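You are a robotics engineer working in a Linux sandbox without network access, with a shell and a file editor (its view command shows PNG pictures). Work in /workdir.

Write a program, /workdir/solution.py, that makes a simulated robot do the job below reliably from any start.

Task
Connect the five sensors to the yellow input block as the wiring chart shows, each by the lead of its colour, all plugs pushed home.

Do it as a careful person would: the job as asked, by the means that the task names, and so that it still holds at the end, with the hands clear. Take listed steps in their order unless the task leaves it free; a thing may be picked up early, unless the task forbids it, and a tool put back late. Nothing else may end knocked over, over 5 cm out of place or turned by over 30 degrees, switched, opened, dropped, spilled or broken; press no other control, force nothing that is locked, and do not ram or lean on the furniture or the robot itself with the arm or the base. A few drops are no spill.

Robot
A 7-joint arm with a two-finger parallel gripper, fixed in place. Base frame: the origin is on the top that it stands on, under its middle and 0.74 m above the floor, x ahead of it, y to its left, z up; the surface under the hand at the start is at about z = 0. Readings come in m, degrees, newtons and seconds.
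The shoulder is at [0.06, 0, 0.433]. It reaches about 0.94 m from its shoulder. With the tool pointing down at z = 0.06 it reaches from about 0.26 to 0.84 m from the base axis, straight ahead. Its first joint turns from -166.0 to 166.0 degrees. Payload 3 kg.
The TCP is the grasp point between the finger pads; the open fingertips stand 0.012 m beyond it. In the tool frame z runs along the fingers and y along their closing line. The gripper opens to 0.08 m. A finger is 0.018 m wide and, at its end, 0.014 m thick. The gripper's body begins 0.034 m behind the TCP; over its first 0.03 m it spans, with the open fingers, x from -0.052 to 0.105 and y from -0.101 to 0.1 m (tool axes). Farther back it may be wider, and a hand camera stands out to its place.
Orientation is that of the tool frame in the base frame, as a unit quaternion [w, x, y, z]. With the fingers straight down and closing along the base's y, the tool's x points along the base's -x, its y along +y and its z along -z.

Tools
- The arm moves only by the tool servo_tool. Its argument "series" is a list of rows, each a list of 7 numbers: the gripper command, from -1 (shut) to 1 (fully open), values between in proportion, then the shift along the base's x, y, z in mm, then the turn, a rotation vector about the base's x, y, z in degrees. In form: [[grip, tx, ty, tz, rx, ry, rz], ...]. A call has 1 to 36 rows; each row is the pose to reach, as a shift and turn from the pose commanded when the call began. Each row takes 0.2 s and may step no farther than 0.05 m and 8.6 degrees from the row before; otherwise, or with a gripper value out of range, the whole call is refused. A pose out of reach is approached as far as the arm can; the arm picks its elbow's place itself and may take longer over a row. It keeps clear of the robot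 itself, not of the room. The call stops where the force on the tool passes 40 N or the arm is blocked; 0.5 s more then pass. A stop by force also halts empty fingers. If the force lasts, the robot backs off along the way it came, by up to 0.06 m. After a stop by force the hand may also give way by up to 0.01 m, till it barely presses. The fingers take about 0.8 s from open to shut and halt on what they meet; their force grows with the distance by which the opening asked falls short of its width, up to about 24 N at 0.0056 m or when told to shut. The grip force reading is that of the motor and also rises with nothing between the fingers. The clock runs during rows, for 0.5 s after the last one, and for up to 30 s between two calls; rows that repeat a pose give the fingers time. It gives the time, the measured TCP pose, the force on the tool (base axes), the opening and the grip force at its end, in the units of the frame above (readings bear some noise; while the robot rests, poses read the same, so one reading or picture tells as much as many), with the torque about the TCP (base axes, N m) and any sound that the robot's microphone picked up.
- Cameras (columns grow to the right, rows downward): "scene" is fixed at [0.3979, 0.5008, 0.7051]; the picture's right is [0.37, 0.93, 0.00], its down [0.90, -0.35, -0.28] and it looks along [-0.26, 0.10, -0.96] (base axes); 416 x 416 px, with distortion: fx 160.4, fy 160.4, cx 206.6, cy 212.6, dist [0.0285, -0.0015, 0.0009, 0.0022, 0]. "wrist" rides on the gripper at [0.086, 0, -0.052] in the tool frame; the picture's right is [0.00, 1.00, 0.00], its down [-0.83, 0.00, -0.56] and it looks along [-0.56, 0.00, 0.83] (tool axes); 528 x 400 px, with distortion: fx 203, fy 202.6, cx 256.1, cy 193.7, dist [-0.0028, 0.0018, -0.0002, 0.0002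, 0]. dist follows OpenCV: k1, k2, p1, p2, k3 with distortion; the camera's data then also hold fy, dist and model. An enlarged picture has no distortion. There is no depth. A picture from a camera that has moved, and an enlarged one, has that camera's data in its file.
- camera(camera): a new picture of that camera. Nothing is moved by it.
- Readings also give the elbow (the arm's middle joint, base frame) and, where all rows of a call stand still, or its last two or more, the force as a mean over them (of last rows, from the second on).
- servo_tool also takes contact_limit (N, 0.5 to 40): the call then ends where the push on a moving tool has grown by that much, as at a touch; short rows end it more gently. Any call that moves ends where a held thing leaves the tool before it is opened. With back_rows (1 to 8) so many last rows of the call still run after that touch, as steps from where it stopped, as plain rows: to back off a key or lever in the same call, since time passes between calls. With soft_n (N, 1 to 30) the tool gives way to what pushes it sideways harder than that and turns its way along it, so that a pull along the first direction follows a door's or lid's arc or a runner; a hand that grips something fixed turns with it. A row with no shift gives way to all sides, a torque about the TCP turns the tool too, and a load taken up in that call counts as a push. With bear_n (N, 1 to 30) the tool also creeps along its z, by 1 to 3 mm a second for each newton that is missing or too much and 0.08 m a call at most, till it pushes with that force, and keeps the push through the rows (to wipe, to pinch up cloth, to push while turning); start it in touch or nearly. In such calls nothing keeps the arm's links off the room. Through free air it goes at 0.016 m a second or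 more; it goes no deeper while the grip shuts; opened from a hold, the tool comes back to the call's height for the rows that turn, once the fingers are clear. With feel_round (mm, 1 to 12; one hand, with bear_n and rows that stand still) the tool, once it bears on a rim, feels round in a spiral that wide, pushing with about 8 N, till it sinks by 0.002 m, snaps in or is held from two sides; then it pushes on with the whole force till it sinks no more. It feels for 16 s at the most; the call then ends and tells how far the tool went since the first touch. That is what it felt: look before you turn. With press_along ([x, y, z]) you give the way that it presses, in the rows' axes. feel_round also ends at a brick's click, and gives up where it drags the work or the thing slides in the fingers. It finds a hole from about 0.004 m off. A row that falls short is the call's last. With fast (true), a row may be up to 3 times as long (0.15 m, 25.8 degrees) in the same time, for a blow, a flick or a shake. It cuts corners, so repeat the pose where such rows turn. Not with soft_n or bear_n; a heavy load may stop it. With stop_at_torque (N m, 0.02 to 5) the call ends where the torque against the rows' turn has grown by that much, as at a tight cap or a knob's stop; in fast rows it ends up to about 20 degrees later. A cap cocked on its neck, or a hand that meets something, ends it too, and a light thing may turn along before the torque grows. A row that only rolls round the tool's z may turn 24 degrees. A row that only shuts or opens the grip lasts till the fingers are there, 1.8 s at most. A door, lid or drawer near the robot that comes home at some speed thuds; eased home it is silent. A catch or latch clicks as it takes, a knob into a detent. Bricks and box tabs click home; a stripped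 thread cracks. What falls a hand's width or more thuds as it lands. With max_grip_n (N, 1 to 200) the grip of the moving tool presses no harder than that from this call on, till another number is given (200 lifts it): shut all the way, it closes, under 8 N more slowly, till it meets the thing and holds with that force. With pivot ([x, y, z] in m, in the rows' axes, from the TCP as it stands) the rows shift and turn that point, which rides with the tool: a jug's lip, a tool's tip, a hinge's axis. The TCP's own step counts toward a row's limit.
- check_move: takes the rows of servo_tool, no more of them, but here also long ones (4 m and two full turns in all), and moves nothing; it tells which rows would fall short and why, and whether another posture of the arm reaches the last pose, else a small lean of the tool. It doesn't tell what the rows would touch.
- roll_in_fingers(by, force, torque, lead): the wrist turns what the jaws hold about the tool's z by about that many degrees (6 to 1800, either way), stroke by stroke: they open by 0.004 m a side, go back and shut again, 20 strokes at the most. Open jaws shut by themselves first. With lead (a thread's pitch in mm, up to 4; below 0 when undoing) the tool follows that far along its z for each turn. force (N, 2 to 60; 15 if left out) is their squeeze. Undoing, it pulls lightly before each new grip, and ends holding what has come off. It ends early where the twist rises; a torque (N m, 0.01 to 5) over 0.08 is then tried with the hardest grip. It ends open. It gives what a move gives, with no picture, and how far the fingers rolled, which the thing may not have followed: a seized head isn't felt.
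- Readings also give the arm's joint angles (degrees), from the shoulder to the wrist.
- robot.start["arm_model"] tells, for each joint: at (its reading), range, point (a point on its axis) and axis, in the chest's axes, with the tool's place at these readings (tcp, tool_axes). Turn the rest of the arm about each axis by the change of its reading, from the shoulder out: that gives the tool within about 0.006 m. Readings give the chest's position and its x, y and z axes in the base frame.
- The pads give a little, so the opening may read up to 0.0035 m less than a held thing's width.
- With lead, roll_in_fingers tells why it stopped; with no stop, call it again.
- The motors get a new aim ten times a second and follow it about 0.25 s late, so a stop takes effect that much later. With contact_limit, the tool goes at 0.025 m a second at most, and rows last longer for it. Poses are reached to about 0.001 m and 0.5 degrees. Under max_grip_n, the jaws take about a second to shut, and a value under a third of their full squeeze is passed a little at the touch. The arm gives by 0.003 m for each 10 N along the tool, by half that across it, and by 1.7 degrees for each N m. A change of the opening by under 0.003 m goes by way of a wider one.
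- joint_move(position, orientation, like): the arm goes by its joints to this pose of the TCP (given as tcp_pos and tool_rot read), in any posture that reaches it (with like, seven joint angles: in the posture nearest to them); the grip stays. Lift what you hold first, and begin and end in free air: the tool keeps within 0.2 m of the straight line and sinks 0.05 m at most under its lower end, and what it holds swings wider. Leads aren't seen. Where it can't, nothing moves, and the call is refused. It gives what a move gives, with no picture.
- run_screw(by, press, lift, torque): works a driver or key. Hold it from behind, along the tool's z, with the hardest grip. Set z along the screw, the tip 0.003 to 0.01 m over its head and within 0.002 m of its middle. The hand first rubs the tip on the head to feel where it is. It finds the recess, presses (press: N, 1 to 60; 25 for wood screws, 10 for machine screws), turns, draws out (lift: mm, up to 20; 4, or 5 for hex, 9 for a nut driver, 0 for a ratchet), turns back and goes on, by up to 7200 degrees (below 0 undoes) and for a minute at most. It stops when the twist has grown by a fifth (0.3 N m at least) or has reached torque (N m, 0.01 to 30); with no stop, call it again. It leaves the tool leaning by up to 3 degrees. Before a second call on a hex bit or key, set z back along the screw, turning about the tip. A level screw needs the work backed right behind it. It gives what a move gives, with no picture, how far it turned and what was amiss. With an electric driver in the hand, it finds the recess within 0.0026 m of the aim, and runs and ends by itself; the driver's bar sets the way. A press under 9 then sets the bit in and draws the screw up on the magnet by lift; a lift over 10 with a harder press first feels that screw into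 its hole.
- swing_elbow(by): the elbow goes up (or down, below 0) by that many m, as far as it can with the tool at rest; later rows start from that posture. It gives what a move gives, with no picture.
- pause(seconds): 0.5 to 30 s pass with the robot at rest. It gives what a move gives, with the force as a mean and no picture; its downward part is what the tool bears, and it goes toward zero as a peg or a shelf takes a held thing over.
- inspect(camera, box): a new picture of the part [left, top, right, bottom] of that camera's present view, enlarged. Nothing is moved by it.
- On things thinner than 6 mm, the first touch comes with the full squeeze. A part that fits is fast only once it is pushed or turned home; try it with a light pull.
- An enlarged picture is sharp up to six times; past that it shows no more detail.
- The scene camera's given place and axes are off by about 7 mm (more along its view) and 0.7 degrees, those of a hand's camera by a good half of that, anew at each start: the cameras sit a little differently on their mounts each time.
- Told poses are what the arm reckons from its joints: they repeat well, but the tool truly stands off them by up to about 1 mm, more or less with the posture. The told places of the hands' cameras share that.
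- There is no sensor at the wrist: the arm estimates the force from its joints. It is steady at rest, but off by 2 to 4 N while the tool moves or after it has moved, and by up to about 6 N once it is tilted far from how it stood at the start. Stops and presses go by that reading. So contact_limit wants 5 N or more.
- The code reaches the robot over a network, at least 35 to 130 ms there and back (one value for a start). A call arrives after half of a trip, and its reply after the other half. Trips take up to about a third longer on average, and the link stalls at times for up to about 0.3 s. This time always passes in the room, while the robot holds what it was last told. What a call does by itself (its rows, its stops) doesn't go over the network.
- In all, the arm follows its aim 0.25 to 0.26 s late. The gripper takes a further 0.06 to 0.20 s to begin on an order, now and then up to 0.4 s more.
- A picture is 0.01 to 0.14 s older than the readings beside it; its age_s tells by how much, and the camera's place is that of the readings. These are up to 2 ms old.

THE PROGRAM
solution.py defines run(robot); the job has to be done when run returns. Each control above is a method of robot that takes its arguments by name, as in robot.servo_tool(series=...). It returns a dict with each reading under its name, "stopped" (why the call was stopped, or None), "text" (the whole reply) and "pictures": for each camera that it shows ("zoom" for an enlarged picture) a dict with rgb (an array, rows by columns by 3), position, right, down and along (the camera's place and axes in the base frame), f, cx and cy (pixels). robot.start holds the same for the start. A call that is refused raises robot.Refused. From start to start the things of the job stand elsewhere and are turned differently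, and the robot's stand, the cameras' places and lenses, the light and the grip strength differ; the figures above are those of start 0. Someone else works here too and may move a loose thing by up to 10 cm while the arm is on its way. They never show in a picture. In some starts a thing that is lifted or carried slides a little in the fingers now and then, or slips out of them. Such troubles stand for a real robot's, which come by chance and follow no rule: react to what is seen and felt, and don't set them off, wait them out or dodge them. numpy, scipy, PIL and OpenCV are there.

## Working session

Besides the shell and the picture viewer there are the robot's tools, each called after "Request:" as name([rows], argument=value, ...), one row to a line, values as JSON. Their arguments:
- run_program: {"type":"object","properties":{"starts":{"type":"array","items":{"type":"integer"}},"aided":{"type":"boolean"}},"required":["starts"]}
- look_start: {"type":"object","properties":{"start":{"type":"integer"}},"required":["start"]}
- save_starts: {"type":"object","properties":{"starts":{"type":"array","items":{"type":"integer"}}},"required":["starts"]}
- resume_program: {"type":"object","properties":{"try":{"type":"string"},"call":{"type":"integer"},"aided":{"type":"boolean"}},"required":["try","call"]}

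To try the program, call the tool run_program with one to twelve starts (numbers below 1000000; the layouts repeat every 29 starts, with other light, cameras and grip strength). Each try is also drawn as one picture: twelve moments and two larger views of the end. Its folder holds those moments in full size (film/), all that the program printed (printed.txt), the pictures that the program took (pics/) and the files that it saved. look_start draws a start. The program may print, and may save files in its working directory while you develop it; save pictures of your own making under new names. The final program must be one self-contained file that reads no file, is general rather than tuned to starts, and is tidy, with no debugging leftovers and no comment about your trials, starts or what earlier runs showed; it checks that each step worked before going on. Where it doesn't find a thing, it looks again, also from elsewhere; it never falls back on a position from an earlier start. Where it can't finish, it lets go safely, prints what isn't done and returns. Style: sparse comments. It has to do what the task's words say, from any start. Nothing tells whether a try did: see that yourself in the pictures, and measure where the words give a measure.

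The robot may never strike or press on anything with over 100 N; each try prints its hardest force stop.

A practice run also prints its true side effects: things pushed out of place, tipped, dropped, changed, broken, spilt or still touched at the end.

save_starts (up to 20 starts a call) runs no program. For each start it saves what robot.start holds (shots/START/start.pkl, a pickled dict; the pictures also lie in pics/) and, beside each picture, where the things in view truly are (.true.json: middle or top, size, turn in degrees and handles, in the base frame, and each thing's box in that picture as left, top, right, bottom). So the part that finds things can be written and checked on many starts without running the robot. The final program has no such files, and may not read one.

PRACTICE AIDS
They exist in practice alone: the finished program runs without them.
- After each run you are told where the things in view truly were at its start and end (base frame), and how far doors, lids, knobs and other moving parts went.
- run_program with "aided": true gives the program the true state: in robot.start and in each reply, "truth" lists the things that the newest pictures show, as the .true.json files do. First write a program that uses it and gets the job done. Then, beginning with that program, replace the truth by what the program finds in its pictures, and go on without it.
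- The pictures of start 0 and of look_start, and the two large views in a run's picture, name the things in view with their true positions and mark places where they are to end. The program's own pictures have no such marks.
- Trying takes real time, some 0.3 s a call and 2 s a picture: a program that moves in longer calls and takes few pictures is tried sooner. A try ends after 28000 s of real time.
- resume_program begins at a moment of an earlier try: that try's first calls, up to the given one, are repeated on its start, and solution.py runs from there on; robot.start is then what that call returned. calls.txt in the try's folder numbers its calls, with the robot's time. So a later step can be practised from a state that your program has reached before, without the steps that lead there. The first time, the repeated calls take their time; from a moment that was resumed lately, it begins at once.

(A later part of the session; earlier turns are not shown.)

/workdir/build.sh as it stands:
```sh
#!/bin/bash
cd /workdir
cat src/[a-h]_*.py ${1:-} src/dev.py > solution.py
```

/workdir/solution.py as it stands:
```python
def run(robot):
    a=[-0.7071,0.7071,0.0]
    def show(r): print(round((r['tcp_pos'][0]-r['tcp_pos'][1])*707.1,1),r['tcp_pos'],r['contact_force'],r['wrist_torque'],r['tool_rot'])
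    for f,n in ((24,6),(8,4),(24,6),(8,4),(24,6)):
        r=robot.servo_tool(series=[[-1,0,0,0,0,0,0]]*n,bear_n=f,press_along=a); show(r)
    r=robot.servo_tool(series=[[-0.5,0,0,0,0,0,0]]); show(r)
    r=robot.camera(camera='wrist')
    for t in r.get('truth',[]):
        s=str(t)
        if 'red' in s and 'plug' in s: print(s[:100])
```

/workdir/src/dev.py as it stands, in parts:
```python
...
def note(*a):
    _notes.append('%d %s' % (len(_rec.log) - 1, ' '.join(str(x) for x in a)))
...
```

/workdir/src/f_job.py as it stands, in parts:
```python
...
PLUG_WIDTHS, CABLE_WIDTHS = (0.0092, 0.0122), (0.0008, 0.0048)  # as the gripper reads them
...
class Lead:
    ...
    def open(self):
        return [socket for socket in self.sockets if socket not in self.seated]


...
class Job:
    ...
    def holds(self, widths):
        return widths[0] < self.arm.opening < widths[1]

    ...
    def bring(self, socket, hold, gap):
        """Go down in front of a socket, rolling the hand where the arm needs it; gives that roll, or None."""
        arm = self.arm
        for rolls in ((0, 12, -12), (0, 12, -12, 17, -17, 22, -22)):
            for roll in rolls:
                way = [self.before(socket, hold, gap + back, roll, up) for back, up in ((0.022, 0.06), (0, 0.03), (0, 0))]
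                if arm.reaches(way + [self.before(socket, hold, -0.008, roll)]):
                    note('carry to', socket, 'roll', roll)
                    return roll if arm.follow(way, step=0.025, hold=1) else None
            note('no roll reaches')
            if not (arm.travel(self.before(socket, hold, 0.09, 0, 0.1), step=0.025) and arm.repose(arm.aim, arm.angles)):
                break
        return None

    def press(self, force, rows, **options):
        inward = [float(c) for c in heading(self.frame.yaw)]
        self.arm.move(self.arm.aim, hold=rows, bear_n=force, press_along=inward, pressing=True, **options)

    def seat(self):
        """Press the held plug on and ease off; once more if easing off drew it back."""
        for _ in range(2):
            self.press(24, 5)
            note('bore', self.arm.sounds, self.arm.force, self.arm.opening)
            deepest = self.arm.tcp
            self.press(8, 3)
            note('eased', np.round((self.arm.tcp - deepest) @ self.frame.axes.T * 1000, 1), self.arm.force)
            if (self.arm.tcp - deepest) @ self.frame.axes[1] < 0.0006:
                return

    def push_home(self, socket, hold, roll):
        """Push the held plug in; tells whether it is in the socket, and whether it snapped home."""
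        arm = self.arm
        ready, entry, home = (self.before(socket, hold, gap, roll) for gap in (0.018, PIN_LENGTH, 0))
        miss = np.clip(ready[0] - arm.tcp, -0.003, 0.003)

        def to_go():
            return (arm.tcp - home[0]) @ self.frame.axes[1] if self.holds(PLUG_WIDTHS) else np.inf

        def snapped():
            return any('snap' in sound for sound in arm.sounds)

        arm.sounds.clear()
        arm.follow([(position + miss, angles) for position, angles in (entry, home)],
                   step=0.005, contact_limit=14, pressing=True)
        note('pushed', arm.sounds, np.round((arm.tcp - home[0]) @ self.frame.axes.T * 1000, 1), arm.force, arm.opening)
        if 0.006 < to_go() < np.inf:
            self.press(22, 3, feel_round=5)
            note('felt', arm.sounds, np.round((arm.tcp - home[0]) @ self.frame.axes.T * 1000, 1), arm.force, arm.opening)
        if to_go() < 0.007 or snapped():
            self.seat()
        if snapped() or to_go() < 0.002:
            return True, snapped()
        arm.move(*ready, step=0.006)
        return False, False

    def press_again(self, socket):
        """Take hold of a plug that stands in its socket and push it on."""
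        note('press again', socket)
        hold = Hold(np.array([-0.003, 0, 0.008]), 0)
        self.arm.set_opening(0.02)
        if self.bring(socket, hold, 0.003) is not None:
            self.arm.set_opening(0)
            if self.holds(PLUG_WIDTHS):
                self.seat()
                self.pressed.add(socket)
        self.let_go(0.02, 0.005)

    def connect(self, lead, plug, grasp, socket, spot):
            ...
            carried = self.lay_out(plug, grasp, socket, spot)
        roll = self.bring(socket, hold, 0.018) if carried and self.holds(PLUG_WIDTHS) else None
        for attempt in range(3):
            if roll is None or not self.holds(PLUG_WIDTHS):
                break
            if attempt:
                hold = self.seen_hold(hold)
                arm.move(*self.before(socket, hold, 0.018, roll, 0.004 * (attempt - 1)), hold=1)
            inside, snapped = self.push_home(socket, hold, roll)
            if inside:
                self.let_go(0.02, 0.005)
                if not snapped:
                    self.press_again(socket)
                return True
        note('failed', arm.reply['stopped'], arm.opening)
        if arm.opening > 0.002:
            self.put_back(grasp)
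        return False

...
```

```bash
cd /workdir && python3 - <<'E'
p='src/f_job.py'; s=open(p).read()
a=s.index('    def seat(self):'); b=s.index('    def push_home(')
s=s[:a]+'''    def seat(self):
        """Press the held plug on and ease off; tells whether it stayed where it was pressed."""
        self.press(24, 5)
        note('bore', self.arm.sounds, self.arm.force, self.arm.reply['wrist_torque'], self.arm.opening)
        deepest = self.arm.tcp
        self.press(3, 3)
        note('eased', np.round((self.arm.tcp - deepest) @ self.frame.axes.T * 1000, 1), self.arm.force)
        return (self.arm.tcp - deepest) @ self.frame.axes[1] < 0.00045

'''+s[b:]
s=s.replace('''tells whether it is in the socket, and whether it snapped home."""''','''tells whether it is in the socket, and whether it surely is home."""''')
s=s.replace('''        if to_go() < 0.007 or snapped():
            self.seat()
        if snapped() or to_go() < 0.002:
            return True, snapped()
''','''        firm = (to_go() < 0.007 or snapped()) and self.seat()
        if snapped() or to_go() < 0.002:
            return True, firm and snapped()
''')
s=s.replace('''            if self.holds(PLUG_WIDTHS):
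                self.seat()
                self.pressed.add(socket)
''','''            if self.holds(PLUG_WIDTHS) and self.seat():
                self.pressed.add(socket)
''')
s=s.replace('''            inside, snapped = self.push_home(socket, hold, roll)''','''            inside, home = self.push_home(socket, hold, roll)''')
s=s.replace('''                if not snapped:
                    self.press_again(socket)''','''                if not home:
                    self.press_again(socket)''')
s=s.replace("for rolls in ((0, 12, -12), (0, 12, -12, 17, -17, 22, -22)):","for rolls in ((0, 7, 12, -12), (0, 7, 12, -12, 17, -17, 22, -22)):")
open(p,'w').write(s)
E
diff old/src9/f_job.py src/f_job.py; ./build.sh; python3 -m py_compile solution.py && echo ok
```

```text
74,76c74,76
<     def hook(self, plug):
<         """Where another loose lead lies over this plug's cable, so near that lifting it would stand that lead up."""
<         others = self.plan.showing([lead.colour for lead in self.unfinished if lead.colour != plug.colour])
---
>     def crossing(self, plug, leads):
>         """Where one of these leads first lies over this plug's cable, near enough to be lifted with it; or None."""
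>         others = self.plan.showing([lead.colour for lead in leads if lead.colour != plug.colour])
79a80,88
>     def hook(self, plug):
>         return self.crossing(plug, self.unfinished)
> 
>     def patience(self, plug):
>         """How many setbacks to bear before lifting a lead from among the plugged-in cables by this plug."""
>         fenced = self.fenced(np.vstack([plug.at, plug.path[:40]]))
>         under = self.crossing(plug, [lead for lead in self.leads if not lead.open]) is not None
>         return (0, 1.5, 5)[int(fenced[0]) + int(fenced.any() and under)]
> 
196c205
<                 if not grasps or (not lead.seated and self.fenced(np.vstack([plug.at, plug.path[:40]])).any()):
---
>                 if not grasps or (not lead.seated and setbacks[lead.colour] < self.patience(plug)):
223a233,236
>     def turn(self):
>         """How far the wrist has to turn back for the hand to face the rig."""
>         return self.arm.angles[0] - self.arm.branch(self.frame.yaw, self.arm.aim)
> 
304,305c317,318
<     def let_go(self, opening):
<         """Open, rise a little, and open wide so that nothing stays between the fingers."""
---
>     def let_go(self, opening, back=0.0):
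>         """Open, rise a little, this far back from the rig, and open wide so that nothing stays between the fingers."""
308c321
<         arm.follow([self.rise(arm.aim[2] + 0.022)], step=0.011)
---
>         arm.follow([(arm.aim + self.frame.axes[1] * back + UP * z, None) for z in (0.004, 0.022)], step=0.011)
408c421
<         u, d, _ = self.frame.local(arm.aim)
---
>         (u, d, _), turn = self.frame.local(arm.aim), self.turn()
412,413c425,426
<         return (arm.travel(over(below, HANGING_Z - 0.11, grasp.angle / 2), step=0.025)
<                 and arm.travel(over(end, top, grasp.angle / 2), step=0.012)
---
>         return (arm.travel(over(below, HANGING_Z - 0.11, turn / 2), step=0.025)
>                 and arm.travel(over(end, top, turn / 2), step=0.012)
422,423c435,436
<         for _ in range(2):
<             for roll in (0, 12, -12, 22, -22):
---
>         for rolls in ((0, 7, 12, -12), (0, 7, 12, -12, 17, -17, 22, -22)):
>             for roll in rolls:
436a450,458
>     def seat(self):
>         """Press the held plug on and ease off; tells whether it stayed where it was pressed."""
>         self.press(24, 5)
>         note('bore', self.arm.sounds, self.arm.force, self.arm.reply['wrist_torque'], self.arm.opening)
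>         deepest = self.arm.tcp
>         self.press(3, 3)
>         note('eased', np.round((self.arm.tcp - deepest) @ self.frame.axes.T * 1000, 1), self.arm.force)
>         return (self.arm.tcp - deepest) @ self.frame.axes[1] < 0.00045
> 
438c460
<         """Push the held plug in; tells whether it is in the socket, and whether it snapped home."""
---
>         """Push the held plug in; tells whether it is in the socket, and whether it surely is home."""
456,459c478
<         if to_go() < 0.007 or snapped():
<             self.press(24, 5)
<             note('bore', arm.sounds, np.round((arm.tcp - home[0]) @ self.frame.axes.T * 1000, 1), arm.force, arm.opening)
<             self.press(3, 3)
---
>         firm = (to_go() < 0.007 or snapped()) and self.seat()
461c480
<             return True, snapped()
---
>             return True, firm and snapped()
472,475c491
<             if self.holds(PLUG_WIDTHS):
<                 self.press(24, 5)
<                 note('bore again', self.arm.sounds)
<                 self.press(3, 3)
---
>             if self.holds(PLUG_WIDTHS) and self.seat():
477c493
<         self.let_go(0.02)
---
>         self.let_go(0.02, 0.005)
490c506
<                        and arm.travel(self.place(*midway, 0.11, grasp.angle * 0.8, grasp.tilt), step=0.025))
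---
>                        and arm.travel(self.place(*midway, 0.11, self.turn() * 0.8, grasp.tilt), step=0.025))
500c516
<             inside, snapped = self.push_home(socket, hold, roll)
---
>             inside, home = self.push_home(socket, hold, roll)
502,503c518,519
<                 self.let_go(0.02)
<                 if not snapped:
---
>                 self.let_go(0.02, 0.005)
>                 if not home:
547c563
<                 if max(gap / 0.0012, abs(skew) / 0.002) > 1 + (socket in self.pressed)}
---
>                 if max(gap / 0.001, abs(skew) / 0.002) > (2.4 if socket in self.pressed else 1)}
575c591
<                 self.let_go(0.02)
---
>                 self.let_go(0.02, 0.005)
ok
```

Request:
run_program(starts=[203,205,207,209,219,223,228,230,215,222,216,211])

```text
start 203: the program ran to its end; ended at 486 s after 402 calls; force stops 0; side effects: none; picture: runs/059_start203/film.png
truly, at the start (base frame, m): red lead middle [0.414, 0.358, 0.002]; red plug middle [0.341, 0.448, 0.006], turned 29.0 degrees; red plug middle [0.378, 0.468, 0.006], turned 29.0 degrees; yellow lead middle [0.234, 0.184, 0.002]; yellow plug middle [0.136, 0.245, 0.006], turned 48.0 degrees; yellow plug middle [0.164, 0.276, 0.006], turned 48.0 degrees; blue lead middle [0.512, 0.409, 0.002]; blue plug middle [0.43, 0.491, 0.006], turned 34.0 degrees; blue plug middle [0.465, 0.515, 0.006], turned 34.0 degrees; white lead middle [0.352, 0.285, 0.004]; white plug middle [0.289, 0.377, 0.006], turned 22.0 degrees; white plug middle [0.324, 0.402, 0.006], turned 19.0 degrees; orange lead middle [0.337, 0.211, 0.003]; orange plug middle [0.239, 0.285, 0.006], turned 43.0 degrees; orange plug middle [0.281, 0.303, 0.006], turned 49.0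 degrees; wiring chart middle [0.162, 0.562, 0.145], turned 46.0 degrees
truly, at the end (base frame, m): red lead middle [0.272, 0.354, 0.026]; red plug middle [0.113, 0.305, 0.045], turned 45.0 degrees; red plug middle [0.321, 0.513, 0.045], turned 45.0 degrees; yellow lead middle [0.301, 0.382, 0.023]; yellow plug middle [0.145, 0.336, 0.045], turned 46.0 degrees; yellow plug middle [0.346, 0.538, 0.045], turned 45.0 degrees; blue lead middle [0.334, 0.43, 0.024]; blue plug middle [0.176, 0.368, 0.045], turned 46.0 degrees; blue plug middle [0.395, 0.587, 0.045], turned 45.0 degrees; white lead middle [0.328, 0.367, 0.028]; white plug middle [0.297, 0.488, 0.045], turned -135.0 degrees; white plug middle [0.208, 0.4, 0.045], turned -134.0 degrees; orange lead middle [0.377, 0.425, 0.021]; orange plug middle [0.24, 0.432, 0.045], turned 45.0 degrees; orange plug middle [0.371, 0.563, 0.045], turned 45.0 degrees; wiring chart middle [0.162, 0.562, 0.145], turned 46.0 degrees
All five leads are connected and all ten plugs are home.

start 205: the program ran to its end; ended at 464 s after 348 calls; force stops 0; side effects: none; picture: runs/059_start205/film.png
truly, at the start (base frame, m): red lead middle [0.46, 0.39, 0.002]; red plug middle [0.36, 0.448, 0.006], turned 50.0 degrees; red plug middle [0.387, 0.48, 0.006], turned 50.0 degrees; yellow lead middle [0.323, 0.193, 0.002]; blue lead middle [0.541, 0.443, 0.002]; blue plug middle [0.438, 0.496, 0.006], turned 52.0 degrees; blue plug middle [0.464, 0.529, 0.006], turned 52.0 degrees; white lead middle [0.443, 0.304, 0.006]; white plug middle [0.351, 0.368, 0.006], turned -123.0 degrees; white plug middle [0.379, 0.397, 0.006], turned -145.0 degrees; orange lead middle [0.403, 0.265, 0.003]; orange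 plug middle [0.29, 0.291, 0.006], turned 62.0 degrees; orange plug middle [0.308, 0.33, 0.006], turned 66.0 degrees; wiring chart middle [0.155, 0.553, 0.145], turned 45.0 degrees
truly, at the end (base frame, m): red lead middle [0.271, 0.354, 0.024]; red plug middle [0.113, 0.305, 0.045], turned 45.0 degrees; red plug middle [0.321, 0.513, 0.044], turned 45.0 degrees; yellow lead middle [0.3, 0.38, 0.022]; yellow plug middle [0.145, 0.336, 0.045], turned 45.0 degrees; yellow plug middle [0.346, 0.537, 0.045], turned 44.0 degrees; blue lead middle [0.334, 0.43, 0.024]; blue plug middle [0.176, 0.368, 0.045], turned 45.0 degrees; blue plug middle [0.396, 0.587, 0.045], turned 45.0 degrees; white lead middle [0.324, 0.364, 0.027]; white plug middle [0.297, 0.488, 0.045], turned -135.0 degrees; white plug middle [0.208, 0.4, 0.045], turned -135.0 degrees; orange lead middle [0.377, 0.425, 0.022]; orange plug middle [0.24, 0.432, 0.045], turned 45.0 degrees; orange plug middle [0.371, 0.563, 0.045], turned 45.0 degrees; wiring chart middle [0.155, 0.553, 0.145], turned 45.0 degrees
All five leads are connected and all ten plugs are home.

start 207: the program ran to its end; ended at 446 s after 323 calls; force stops 0; side effects: none; picture: runs/059_start207/film.png
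truly, at the start (base frame, m): red lead middle [0.647, 0.024, 0.003]; red plug middle [0.628, 0.131, 0.006], turned -6.0 degrees; red plug middle [0.669, 0.145, 0.006], turned 0.0 degrees; yellow lead middle [0.401, 0.037, 0.002]; yellow plug middle [0.317, 0.116, 0.006], turned 36.0 degrees; yellow plug middle [0.351, 0.141, 0.006], turned 36.0 degrees; blue lead middle [0.776, -0.002, 0.002]; blue plug middle [0.756, 0.112, 0.006], turned 0.0 degrees; blue plug middle [0.798, 0.112, 0.006], turned 0.0 degrees; white lead middle [0.599, 0.011, 0.003]; white plug middle [0.554, 0.128, 0.006], turned 13.0 degrees; white plug middle [0.592, 0.115, 0.007], turned 22.0 degrees; orange lead middle [0.525, -0.017, 0.002]; orange plug middle [0.448, 0.07, 0.006], turned 31.0 degrees; orange plug middle [0.484, 0.091, 0.006], turned 31.0 degrees; wiring chart middle [0.618, 0.334, 0.145], turned -1.0 degrees
truly, at the end (base frame, m): red lead middle [0.493, 0.108, 0.026]; red plug middle [0.345, 0.186, 0.045], turned 0.0 degrees; red plug middle [0.64, 0.186, 0.045], turned 0.0 degrees; yellow lead middle [0.532, 0.107, 0.022]; yellow plug middle [0.39, 0.186, 0.045], turned 0.0 degrees; yellow plug middle [0.675, 0.186, 0.045], turned 0.0 degrees; blue lead middle [0.59, 0.118, 0.024]; blue plug middle [0.435, 0.186, 0.045], turned 0.0 degrees; blue plug middle [0.745, 0.186, 0.045], turned 0.0 degrees; white lead middle [0.549, 0.078, 0.028]; white plug middle [0.605, 0.186, 0.045], turned -179.0 degrees; white plug middle [0.48, 0.186, 0.045], turned 0.0 degrees; orange lead middle [0.617, 0.084, 0.02]; orange plug middle [0.525, 0.186, 0.045], turned 0.0 degrees; orange plug middle [0.71, 0.186, 0.045], turned 0.0 degrees; wiring chart middle [0.618, 0.334, 0.145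], turned -1.0 degrees
All five leads are connected and all ten plugs are home.

start 209: the program ran to its end; ended at 447 s after 352 calls; force stops 0; side effects: none; picture: runs/059_start209/film.png
truly, at the start (base frame, m): red lead middle [0.624, -0.041, 0.002]; red plug middle [0.568, 0.061, 0.006], turned 18.0 degrees; red plug middle [0.608, 0.074, 0.006], turned 18.0 degrees; yellow lead middle [0.337, -0.121, 0.002]; yellow plug middle [0.33, -0.005, 0.006], turned -7.0 degrees; yellow plug middle [0.395, -0.016, 0.006], turned -19.0 degrees; blue lead middle [0.727, -0.067, 0.002]; blue plug middle [0.673, 0.035, 0.006], turned 18.0 degrees; blue plug middle [0.713, 0.048, 0.006], turned 18.0 degrees; white lead middle [0.44, -0.069, 0.003]; white plug middle [0.47, 0.036, 0.006], turned -29.0 degrees; white plug middle [0.509, 0.029, 0.006], turned -28.0 degrees; orange lead middle [0.387, -0.029, 0.004]; orange plug middle [0.375, 0.087, 0.006], turned -4.0 degrees; orange plug middle [0.416, 0.082, 0.006], turned -6.0 degrees
truly, at the end (base frame, m): red lead middle [0.443, 0.06, 0.022]; red plug middle [0.295, 0.136, 0.045], turned 0.0 degrees; red plug middle [0.59, 0.136, 0.045], turned 0.0 degrees; yellow lead middle [0.482, 0.057, 0.024]; yellow plug middle [0.34, 0.136, 0.045], turned 0.0 degrees; yellow plug middle [0.625, 0.136, 0.045], turned 0.0 degrees; blue lead middle [0.54, 0.066, 0.028]; blue plug middle [0.385, 0.136, 0.045], turned 0.0 degrees; blue plug middle [0.695, 0.136, 0.045], turned 0.0 degrees; white lead middle [0.491, 0.028, 0.021]; white plug middle [0.43, 0.136, 0.046], turned 0.0 degrees; white plug middle [0.555, 0.136, 0.045], turned 0.0 degrees; orange lead middle [0.569, 0.034, 0.027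]; orange plug middle [0.66, 0.136, 0.045], turned -180.0 degrees; orange plug middle [0.475, 0.136, 0.045], turned -180.0 degrees; wiring chart middle [0.5, 0.282, 0.145], turned 0.0 degrees
All five leads are connected and all ten plugs are home.

start 219: the program ran to its end; ended at 464 s after 346 calls; force stops 0; side effects: none; picture: runs/059_start219/film.png
truly, at the start (base frame, m): red lead middle [0.429, 0.384, 0.003]; red plug middle [0.349, 0.469, 0.006], turned 36.0 degrees; red plug middle [0.38, 0.488, 0.006], turned 32.0 degrees; yellow lead middle [0.359, 0.154, 0.001]; blue lead middle [0.556, 0.509, 0.002]; blue plug middle [0.445, 0.541, 0.006], turned 64.0 degrees; blue plug middle [0.464, 0.579, 0.006], turned 64.0 degrees; white lead middle [0.414, 0.338, 0.003]; white plug middle [0.33, 0.413, 0.006], turned 54.0 degrees; orange lead middle [0.265, 0.241, 0.002]
truly, at the end (base frame, m): red lead middle [0.271, 0.354, 0.025]; red plug middle [0.113, 0.305, 0.045], turned 45.0 degrees; red plug middle [0.321, 0.513, 0.044], turned 45.0 degrees; yellow lead middle [0.301, 0.381, 0.022]; yellow plug middle [0.145, 0.336, 0.045], turned 45.0 degrees; yellow plug middle [0.346, 0.538, 0.045], turned 44.0 degrees; blue lead middle [0.333, 0.43, 0.023]; blue plug middle [0.177, 0.368, 0.045], turned 46.0 degrees; blue plug middle [0.396, 0.587, 0.045], turned 45.0 degrees; white lead middle [0.327, 0.366, 0.02]; white plug middle [0.208, 0.4, 0.045], turned 45.0 degrees; white plug middle [0.297, 0.488, 0.045], turned 45.0 degrees; orange lead middle [0.376, 0.422, 0.021]; orange plug middle [0.24, 0.432, 0.044], turned 45.0 degrees; orange plug middle [0.371, 0.562, 0.044], turned 45.0 degrees; wiring chart middle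 [0.155, 0.553, 0.145], turned 45.0 degrees
All five leads are connected and all ten plugs are home.

start 223: the program ran to its end; ended at 514 s after 388 calls; force stops 0; side effects: none; picture: runs/059_start223/film.png
truly, at the start (base frame, m): red lead middle [0.461, 0.363, 0.002]; red plug middle [0.367, 0.431, 0.006], turned 43.0 degrees; red plug middle [0.398, 0.46, 0.006], turned 43.0 degrees; yellow lead middle [0.29, 0.161, 0.002]; yellow plug middle [0.186, 0.211, 0.006], turned 54.0 degrees; yellow plug middle [0.211, 0.245, 0.006], turned 54.0 degrees; blue lead middle [0.54, 0.468, 0.002]; blue plug middle [0.429, 0.501, 0.006], turned 63.0 degrees; blue plug middle [0.448, 0.538, 0.006], turned 63.0 degrees; white lead middle [0.359, 0.257, 0.005]; white plug middle [0.345, 0.371, 0.006], turned 18.0 degrees; orange lead middle [0.338, 0.251, 0.003]; orange plug middle [0.231, 0.296, 0.006], turned 57.0 degrees; orange plug middle [0.255, 0.331, 0.006], turned 58.0 degrees
truly, at the end (base frame, m): red lead middle [0.271, 0.354, 0.024]; red plug middle [0.113, 0.305, 0.045], turned 45.0 degrees; red plug middle [0.321, 0.513, 0.045], turned 45.0 degrees; yellow lead middle [0.302, 0.382, 0.023]; yellow plug middle [0.145, 0.336, 0.046], turned 47.0 degrees; yellow plug middle [0.346, 0.538, 0.045], turned 45.0 degrees; blue lead middle [0.334, 0.429, 0.024]; blue plug middle [0.177, 0.368, 0.045], turned 46.0 degrees; blue plug middle [0.395, 0.587, 0.045], turned 44.0 degrees; white lead middle [0.327, 0.366, 0.022]; white plug middle [0.208, 0.4, 0.045], turned 45.0 degrees; white plug middle [0.297, 0.488, 0.045], turned 45.0 degrees; orange lead middle [0.377, 0.424, 0.026]; orange plug middle [0.371, 0.562, 0.044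], turned -134.0 degrees; orange plug middle [0.24, 0.432, 0.045], turned -135.0 degrees; wiring chart middle [0.155, 0.553, 0.145], turned 45.0 degrees
All five leads are connected and all ten plugs are home.

start 228: the program ran to its end; ended at 473 s after 355 calls; force stops 0; side effects: none; picture: runs/059_start228/film.png
truly, at the start (base frame, m): red lead middle [0.533, -0.08, 0.002]; red plug middle [0.561, 0.033, 0.006], turned -25.0 degrees; red plug middle [0.6, 0.015, 0.006], turned -25.0 degrees; yellow lead middle [0.295, -0.117, 0.002]; yellow plug middle [0.315, -0.003, 0.006], turned -21.0 degrees; yellow plug middle [0.354, -0.018, 0.006], turned -21.0 degrees; blue lead middle [0.647, -0.055, 0.002]; blue plug middle [0.691, 0.052, 0.006], turned -33.0 degrees; blue plug middle [0.726, 0.029, 0.006], turned -33.0 degrees; white lead middle [0.456, -0.116, 0.003]; white plug middle [0.483, -0.004, 0.006], turned -19.0 degrees; white plug middle [0.514, -0.016, 0.006], turned -22.0 degrees; orange lead middle [0.411, -0.09, 0.004]; orange plug middle [0.397, 0.022, 0.006], turned 1.0 degrees; orange plug middle [0.431, 0.024, 0.006], turned -1.0 degrees; wiring chart middle [0.485, 0.232, 0.145], turned 1.0 degrees
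truly, at the end (base frame, m): red lead middle [0.442, 0.01, 0.022]; red plug middle [0.295, 0.086, 0.045], turned 1.0 degrees; red plug middle [0.59, 0.086, 0.045], turned 0.0 degrees; yellow lead middle [0.482, 0.007, 0.023]; yellow plug middle [0.34, 0.086, 0.045], turned 0.0 degrees; yellow plug middle [0.625, 0.086, 0.045], turned 0.0 degrees; blue lead middle [0.54, 0.016, 0.029]; blue plug middle [0.385, 0.086, 0.045], turned 1.0 degrees; blue plug middle [0.695, 0.086, 0.045], turned 0.0 degrees; white lead middle [0.491, -0.022, 0.021]; white plug middle [0.43, 0.086, 0.045], turned 0.0 degrees; white plug middle [0.555, 0.086, 0.045], turned 0.0 degrees; orange lead middle [0.566, -0.017, 0.024]; orange plug middle [0.475, 0.086, 0.045], turned 0.0 degrees; orange plug middle [0.66, 0.086, 0.045], turned 0.0 degrees; wiring chart middle [0.485, 0.232, 0.145], turned 1.0 degrees
All five leads are connected and all ten plugs are home.

start 230: the program ran to its end; ended at 542 s after 400 calls; force stops 0; side effects: none; picture: runs/059_start230/film.png
truly, at the start (base frame, m): red lead middle [0.503, 0.013, 0.002]; red plug middle [0.519, 0.129, 0.006], turned -18.0 degrees; red plug middle [0.558, 0.112, 0.006], turned -13.0 degrees; yellow lead middle [0.177, 0.038, 0.002]; blue lead middle [0.659, 0.023, 0.002]; blue plug middle [0.606, 0.125, 0.006], turned 17.0 degrees; blue plug middle [0.646, 0.138, 0.006], turned 17.0 degrees; white lead middle [0.481, -0.02, 0.005]; white plug middle [0.436, 0.09, 0.006], turned 16.0 degrees; white plug middle [0.478, 0.092, 0.007], turned 17.0 degrees; orange lead middle [0.351, 0.012, 0.002]; orange plug middle [0.318, 0.123, 0.006], turned 6.0 degrees; orange plug middle [0.36,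 0.128, 0.006], turned 6.0 degrees; wiring chart middle [0.461, 0.334, 0.145], turned 0.0 degrees
truly, at the end (base frame, m): red lead middle [0.392, 0.107, 0.025]; red plug middle [0.245, 0.185, 0.044], turned 1.0 degrees; red plug middle [0.54, 0.186, 0.045], turned 0.0 degrees; yellow lead middle [0.434, 0.107, 0.023]; yellow plug middle [0.291, 0.185, 0.045], turned 2.0 degrees; yellow plug middle [0.575, 0.186, 0.045], turned -1.0 degrees; blue lead middle [0.49, 0.118, 0.024]; blue plug middle [0.335, 0.186, 0.045], turned 0.0 degrees; blue plug middle [0.645, 0.186, 0.045], turned 0.0 degrees; white lead middle [0.445, 0.077, 0.022]; white plug middle [0.38, 0.186, 0.045], turned 0.0 degrees; white plug middle [0.505, 0.186, 0.045], turned 0.0 degrees; orange lead middle [0.516, 0.084, 0.021]; orange plug middle [0.425, 0.186, 0.045], turned 0.0 degrees; orange plug middle [0.61, 0.186, 0.045], turned 0.0 degrees; wiring chart middle [0.461, 0.334, 0.145], turned 0.0 degrees
All five leads are connected and all ten plugs are home.

start 215: the program ran to its end; ended at 482 s after 386 calls; force stops 0; side effects: none; picture: runs/059_start215/film.png
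truly, at the start (base frame, m): red lead middle [0.546, 0.012, 0.002]; red plug middle [0.519, 0.124, 0.006], turned 3.0 degrees; red plug middle [0.561, 0.127, 0.006], turned 3.0 degrees; yellow lead middle [0.204, -0.008, 0.002]; yellow plug middle [0.234, 0.103, 0.006], turned -26.0 degrees; yellow plug middle [0.272, 0.085, 0.006], turned -26.0 degrees; blue lead middle [0.606, 0.02, 0.002]; blue plug middle [0.599, 0.136, 0.006], turned -7.0 degrees; blue plug middle [0.64, 0.131, 0.006], turned -7.0 degrees; white lead middle [0.496, -0.021, 0.004]; white plug middle [0.439, 0.084, 0.006], turned 20.0 degrees; white plug middle [0.489, 0.093, 0.006], turned 15.0 degrees; orange lead middle [0.409, 0.011, 0.002]; orange plug middle [0.353, 0.112, 0.006], turned 13.0 degrees; orange plug middle [0.398, 0.126, 0.006], turned 19.0 degrees
truly, at the end (base frame, m): red lead middle [0.392, 0.115, 0.027]; red plug middle [0.54, 0.186, 0.045], turned 0.0 degrees; red plug middle [0.245, 0.186, 0.045], turned 0.0 degrees; yellow lead middle [0.432, 0.108, 0.021]; yellow plug middle [0.29, 0.186, 0.045], turned 0.0 degrees; yellow plug middle [0.575, 0.186, 0.045], turned -1.0 degrees; blue lead middle [0.49, 0.116, 0.027]; blue plug middle [0.335, 0.186, 0.045], turned 0.0 degrees; blue plug middle [0.645, 0.186, 0.045], turned 0.0 degrees; white lead middle [0.442, 0.077, 0.021]; white plug middle [0.38, 0.186, 0.045], turned 0.0 degrees; white plug middle [0.505, 0.186, 0.045], turned 0.0 degrees; orange lead middle [0.515, 0.083, 0.024]; orange plug middle [0.425, 0.186, 0.045], turned 0.0 degrees; orange plug middle [0.61, 0.186, 0.045], turned 0.0 degrees; wiring chart middle [0.45, 0.332, 0.145], turned 0.0 degrees
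All five leads are connected and all ten plugs are home.

start 222: the program ran to its end; ended at 514 s after 388 calls; force stops 0; side effects: none; picture: runs/059_start222/film.png
truly, at the start (base frame, m): red lead middle [0.53, -0.025, 0.005]; red plug middle [0.492, 0.078, 0.007], turned -155.0 degrees; red plug middle [0.525, 0.09, 0.006], turned 180.0 degrees; yellow lead middle [0.348, -0.011, 0.004]; yellow plug middle [0.263, 0.068, 0.006], turned 31.0 degrees; yellow plug middle [0.298, 0.093, 0.006], turned 39.0 degrees; blue lead middle [0.614, 0.011, 0.002]; blue plug middle [0.619, 0.126, 0.006], turned -13.0 degrees; blue plug middle [0.66, 0.117, 0.006], turned -13.0 degrees; white lead middle [0.456, 0.013, 0.002]; white plug middle [0.428, 0.126, 0.006], turned 3.0 degrees; white plug middle [0.47, 0.128, 0.006], turned 3.0 degrees; orange lead middle [0.347, -0.03, 0.005]; orange plug middle [0.355, 0.085, 0.007], turned -15.0 degrees; orange plug middle [0.397, 0.074, 0.006], turned -13.0 degrees; wiring chart middle [0.45, 0.332, 0.145], turned 0.0 degrees
truly, at the end (base frame, m): red lead middle [0.393, 0.11, 0.031]; red plug middle [0.245, 0.186, 0.045], turned -179.0 degrees; red plug middle [0.54, 0.186, 0.045], turned 180.0 degrees; yellow lead middle [0.43, 0.12, 0.031]; yellow plug middle [0.575, 0.186, 0.044], turned 0.0 degrees; yellow plug middle [0.29, 0.186, 0.045], turned 0.0 degrees; blue lead middle [0.49, 0.119, 0.023]; blue plug middle [0.335, 0.186, 0.045], turned 1.0 degrees; blue plug middle [0.645, 0.186, 0.045], turned 0.0 degrees; white lead middle [0.44, 0.077, 0.024]; white plug middle [0.38, 0.186, 0.044], turned 0.0 degrees; white plug middle [0.505, 0.186, 0.045], turned 0.0 degrees;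 orange lead middle [0.516, 0.085, 0.02]; orange plug middle [0.425, 0.186, 0.045], turned 0.0 degrees; orange plug middle [0.61, 0.186, 0.045], turned 0.0 degrees; wiring chart middle [0.45, 0.332, 0.145], turned 0.0 degrees
All five leads are connected and all ten plugs are home.

start 216: the program ran to its end; ended at 467 s after 372 calls; force stops 0; side effects: none; picture: runs/059_start216/film.png
truly, at the start (base frame, m): red lead middle [0.485, 0.423, 0.004]; red plug middle [0.38, 0.444, 0.006], turned -95.0 degrees; red plug middle [0.385, 0.482, 0.007], turned -122.0 degrees; yellow lead middle [0.388, 0.151, -0.003]; yellow plug middle [0.297, 0.221, 0.006], turned 42.0 degrees; yellow plug middle [0.328, 0.25, 0.007], turned 41.0 degrees; blue lead middle [0.569, 0.547, 0.002]; blue plug middle [0.456, 0.57, 0.006], turned 68.0 degrees; blue plug middle [0.472, 0.609, 0.006], turned 68.0 degrees; white lead middle [0.398, 0.349, 0.002]; white plug middle [0.287, 0.395, 0.006], turned 64.0 degrees; white plug middle [0.316, 0.421, 0.006], turned 58.0 degrees; orange lead middle [0.327, 0.258, 0.019]; orange plug middle [0.231, 0.3, 0.006], turned 60.0 degrees; orange plug middle [0.252, 0.336, 0.006], turned 60.0 degrees; wiring chart middle [0.155, 0.553, 0.145], turned 45.0 degrees
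truly, at the end (base frame, m): red lead middle [0.271, 0.355, 0.027]; red plug middle [0.321, 0.513, 0.045], turned -135.0 degrees; red plug middle [0.113, 0.305, 0.045], turned -135.0 degrees; yellow lead middle [0.3, 0.38, 0.022]; yellow plug middle [0.145, 0.336, 0.045], turned 45.0 degrees; yellow plug middle [0.346, 0.537, 0.045], turned 44.0 degrees; blue lead middle [0.333, 0.43, 0.024]; blue plug middle [0.176, 0.368, 0.045], turned 45.0 degrees; blue plug middle [0.396, 0.587, 0.045], turned 45.0 degrees; white lead middle [0.332, 0.37, 0.032]; white plug middle [0.297, 0.488, 0.045], turned -135.0 degrees; white plug middle [0.208, 0.4, 0.045], turned 45.0 degrees; orange lead middle [0.38, 0.437, 0.027]; orange plug middle [0.371, 0.563, 0.045], turned -135.0 degrees; orange plug middle [0.24, 0.432, 0.045], turned 45.0 degrees; wiring chart middle [0.155, 0.553, 0.145], turned 45.0 degrees
All five leads are connected and all ten plugs are home.

start 211: the program ran to its end; ended at 544 s after 425 calls; force stops 0; side effects: none; picture: runs/059_start211/film.png
truly, at the start (base frame, m): red lead middle [0.557, -0.005, 0.002]; red plug middle [0.521, 0.106, 0.006], turned 7.0 degrees; red plug middle [0.563, 0.111, 0.006], turned 7.0 degrees; yellow lead middle [0.257, -0.064, 0.002]; yellow plug middle [0.25, 0.051, 0.006], turned -7.0 degrees; yellow plug middle [0.291, 0.046, 0.006], turned -7.0 degrees; blue lead middle [0.638, 0.016, 0.002]; blue plug middle [0.643, 0.132, 0.006], turned -13.0 degrees; blue plug middle [0.684, 0.122, 0.006], turned -13.0 degrees; white lead middle [0.458, 0.012, 0.002]; white plug middle [0.442, 0.127, 0.006], turned -3.0 degrees; white plug middle [0.484, 0.125, 0.006], turned -3.0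 degrees; orange lead middle [0.398, -0.042, 0.002]; orange plug middle [0.354, 0.066, 0.006], turned 12.0 degrees; orange plug middle [0.395, 0.074, 0.006], turned 12.0 degrees; wiring chart middle [0.45, 0.332, 0.145], turned 0.0 degrees
truly, at the end (base frame, m): red lead middle [0.391, 0.126, 0.037]; red plug middle [0.245, 0.186, 0.045], turned -180.0 degrees; red plug middle [0.54, 0.186, 0.045], turned 0.0 degrees; yellow lead middle [0.43, 0.104, 0.029]; yellow plug middle [0.29, 0.186, 0.045], turned 0.0 degrees; yellow plug middle [0.575, 0.186, 0.045], turned 9.0 degrees; blue lead middle [0.489, 0.121, 0.021]; blue plug middle [0.335, 0.186, 0.045], turned 0.0 degrees; blue plug middle [0.645, 0.186, 0.045], turned -1.0 degrees; white lead middle [0.449, 0.079, 0.028]; white plug middle [0.505, 0.186, 0.045], turned 180.0 degrees; white plug middle [0.38, 0.186, 0.045], turned 0.0 degrees; orange lead middle [0.515, 0.084, 0.02]; orange plug middle [0.425, 0.186, 0.045], turned 0.0 degrees; orange plug middle [0.61, 0.186, 0.045], turned 0.0 degrees; wiring chart middle [0.45, 0.332, 0.145], turned 0.0 degrees
All five leads are connected and all ten plugs are home.
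```

```bash
cd /workdir && cp -r src old/src10 && for r in runs/059_*; do echo "== $r"; grep -E "gaps|press again|roll (7|12|-12|17|22)|no roll|failed|setbacks|felt" $r/notes.txt | grep -v -E "pick|regrasp" | cut -c1-150; grep eased $r/notes.txt | sed -E 's/.*eased \[ *([-0-9.]+) +([-0-9.]+) .*/\2/' | tr '\n' ' '; echo; done
```

```text
== runs/059_start203
273 carry to 0 roll 7
397 gaps [-0.1 -0.4  0.3  0.5  0.3] skew [-1.  -0.8 -0.9 -0.5 -0.1]
399 gaps [0.4 0.5 0.4 0.7 0.5] skew [-0.7 -0.5 -0.2 -0.2  0.2]
402 setbacks [0.5, 0.0, 0.5, 0.0, 1.5]
0.1 0.1 0.1 0.1 0.1 0.1 0.1 0.1 0.1 0.1 
== runs/059_start205
192 carry to 0 roll 7
343 gaps [-0.   0.1 -0.1 -0.  -0.1] skew [-0.  -0.  -0.   0.2  0.2]
345 gaps [0.7 1.2 0.1 0.3 0.4] skew [-0.   0.2  0.6  0.1  0.4]
348 setbacks [0.5, 0.0, 0.0, 0.0, 1.0]
0.1 0.1 0.1 0.1 0.2 -0.2 0.1 0.1 0.1 0.1 
== runs/059_start207
318 gaps [-0.1 -0.   0.1  0.4  0.4] skew [-0.6 -0.4 -0.4 -0.  -0. ]
320 gaps [0.1 0.2 0.2 0.3 0.2] skew [-0.5 -0.2 -0.   0.1  0.4]
323 setbacks [0.5, 0.0, 0.0, 0.0, 0.5]
-0.2 0.1 0.1 0.1 0.2 0.1 0.1 0.1 0.1 0.1 
== runs/059_start209
347 gaps [-0.4 -0.4 -0.4 -0.8 -0.3] skew [-0.4 -0.3 -0.3 -0.3 -0. ]
349 gaps [-0.2 -0.1 -0.   0.2 -0. ] skew [-0.1 -0.  -0.1 -0.1  0.4]
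352 setbacks [0.0, 1.0, 0.0, 0.0, 0.5]
0. 0.1 0. 0. 0. 0.2 0.2 0.1 0.1 0.1 
== runs/059_start211
252 carry to 0 roll 7
420 gaps [ 0.1 -0.   0.1  0.3  0.2] skew [-0.   0.2 -0.1  0.1  0.2]
422 gaps [-0.  -0.   0.7 -0.  -0.1] skew [-0.  -0.  -0.  -0.   0.1]
425 setbacks [0.5, 0.0, 3.0, 0.0, 0.5]
0.2 0.1 0.1 0. 0.1 0.1 0.2 0.1 0.2 0.1 
== runs/059_start215
153 carry to 0 roll 7
381 gaps [-0.   0.1 -0.   0.3  0.1] skew [-0.3 -0.3 -0.2 -0.   0.2]
383 gaps [-0.  -0.1  0.1  0.2 -0.2] skew [-0.2  0.1  0.3  0.1  0.3]
386 setbacks [0.5, 0.5, 0.0, 2.5, 0.5]
0.1 0.1 0.1 0.1 0.1 0.1 0.2 0.1 0.1 0.2 
== runs/059_start216
182 carry to 0 roll 7
367 gaps [-0.6 -0.6 -0.5 -0.6 -0.5] skew [-0.2 -0.2 -0.2 -0.1  0.1]
369 gaps [-0.3 -0.3 -0.5 -0.3 -0.5] skew [-0.1  0.1  0.8  0.1  0.3]
372 setbacks [1.0, 0.5, 0.0, 0.0, 0.5]
0. 0.2 0.1 0.2 0.1 0.1 0.1 0.1 0.1 0.1 
== runs/059_start219
186 carry to 0 roll 7
342 gaps [0.3 0.4 0.5 0.7 1.4] skew [-0.4 -0.3 -0.4  0.4  1.3]
344 gaps [-0.   0.4 -0.2  0.7 -0.3] skew [-0.  -0.1  0.4  0.5  0.5]
346 setbacks [0.5, 0.5, 0.0, 0.0, 0.5]
0.1 0.1 0.1 0.1 0.1 0.1 0.2 0.2 0.1 -0.2 
== runs/059_start222
266 carry to 0 roll 7
355 gaps [-0.2 -0.1 -0.   1.  -0.1] skew [-0.5 -0.3 -0.6  0.4 -0.1]
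357 gaps [ 0.2  0.3  1.9  0.2 -0. ] skew [-0.7 -0.2  0.4 -0.1  0.1]
357 press again 3
366 press again 7
383 gaps [0.2 0.3 0.4 0.9 0.1] skew [-0.8 -0.5 -0.6  0.3  0.1]
385 gaps [0.4 0.5 1.  0.3 0.1] skew [-0.7 -0.1 -0.1  0.2  0.4]
388 setbacks [1.0, 0.0, 0.0, 0.0, 0.5]
0.1 0.1 0.1 0.1 0. 0.2 0.1 0.2 0.2 0.2 0.2 0.1 
== runs/059_start223
170 carry to 0 roll 7
364 gaps [-0.4 -0.9 -0.  -0.4 -0.4] skew [-0.1 -0.3 -0.2  0.2  0.2]
366 gaps [ 0.1  0.3  0.2  2.1 -0.2] skew [0.1 0.2 0.3 0.5 0.5]
366 press again 8
383 gaps [-0.3 -0.8  0.1 -0.3 -0.3] skew [-0.  -0.2 -0.2  0.2  0.1]
385 gaps [-0.1 -0.  -0.   1.7 -0.4] skew [-0.  -0.  -0.   0.3  0.1]
388 setbacks [0.5, 1.0, 0.0, 0.0, 0.5]
0.1 0. 0. 0.1 0. 0. 0.1 0.1 0.1 0.1 0.3 
== runs/059_start228
350 gaps [ 0.1 -0.   0.1 -0.2  0.1] skew [-0.8 -0.5 -0.6 -0.4  0.2]
352 gaps [0.8 1.  1.  0.8 0.8] skew [-0.1 -0.   0.1 -0.   0.4]
355 setbacks [0.0, 0.5, 0.0, 0.5, 0.5]
0.1 0.1 0.1 0.1 0.1 0.1 0.1 0.1 0.1 0.1 
== runs/059_start230
285 carry to 0 roll 7
292 press again 0
295 carry to 0 roll 7
396 gaps [ 0.8 -0.1 -0.2 -0.2 -0.1] skew [-1.2 -0.7 -0.2 -0.   0.1]
398 gaps [-0.1 -0.2 -0.3 -0.2 -0.2] skew [-0.3 -0.2  0.1 -0.3 -0.1]
400 setbacks [0.5, 0.5, 0.5, 0.0, 1.0]
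0.1 0.1 0.1 0.1 0.1 0.1 0.1 0.1 0.2 0.1 0.1 
```

View /workdir/runs/059_start211/film.png

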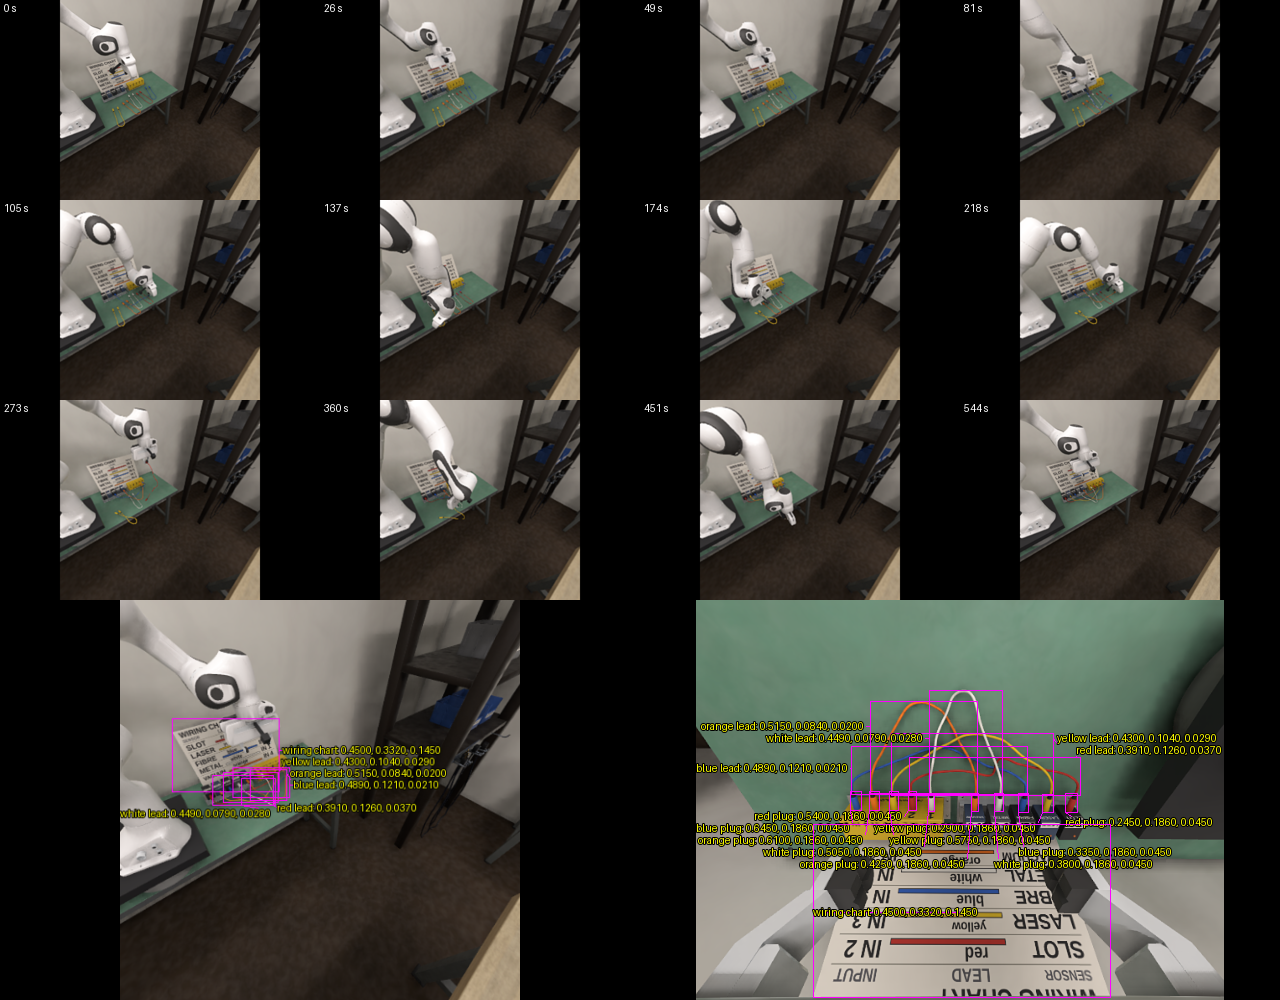

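```bash
cd /workdir && python3 - <<'E'
import glob,cv2,numpy as np
rows=[]
for r in ('211','223','230'):
    f=sorted(glob.glob(f'runs/059_start{r}/pics/*.png'))[-2:]
    print(f)
    ims=[cv2.imread(x) for x in f]
    ims=[cv2.resize(i,(800,int(i.shape[0]*800/i.shape[1])),interpolation=cv2.INTER_CUBIC) for i in ims]
    ims=[i[140:470] for i in ims]
    rows.append(np.hstack(ims))
cv2.imwrite('tmp/a.png',np.vstack(rows))
E
sed -n '/^28[0-9]/p;/^29[0-9]/p;/^30[0-3]/p' runs/059_start230/notes.txt | cut -c1-170
```

```text
['runs/059_start211/pics/465_zoom.png', 'runs/059_start211/pics/467_zoom.png']
['runs/059_start223/pics/427_zoom.png', 'runs/059_start223/pics/429_zoom.png']
['runs/059_start230/pics/440_zoom.png', 'runs/059_start230/pics/442_zoom.png']
280 closed 0.0106
285 carry to 0 roll 7
287 pushed [] [-1.   3.6 -3.4] [ 1.   3.8 -6.9] 0.0104
288 bore [] [ -7.6 -20.8  -3.7] [0.0, -0.73, -0.64] 0.0104
289 eased [0.4 0.1 0.5] [-6.1 -1.  -6.2]
292 press again 0
295 carry to 0 roll 7
298 bore ['snap'] [ -0.5 -26.1   4.3] [-0.42, 0.2, 0.05] 0.0104
299 eased [ 0.1  0.2 -0.3] [ 0.1 -2.8 -0.3]
```

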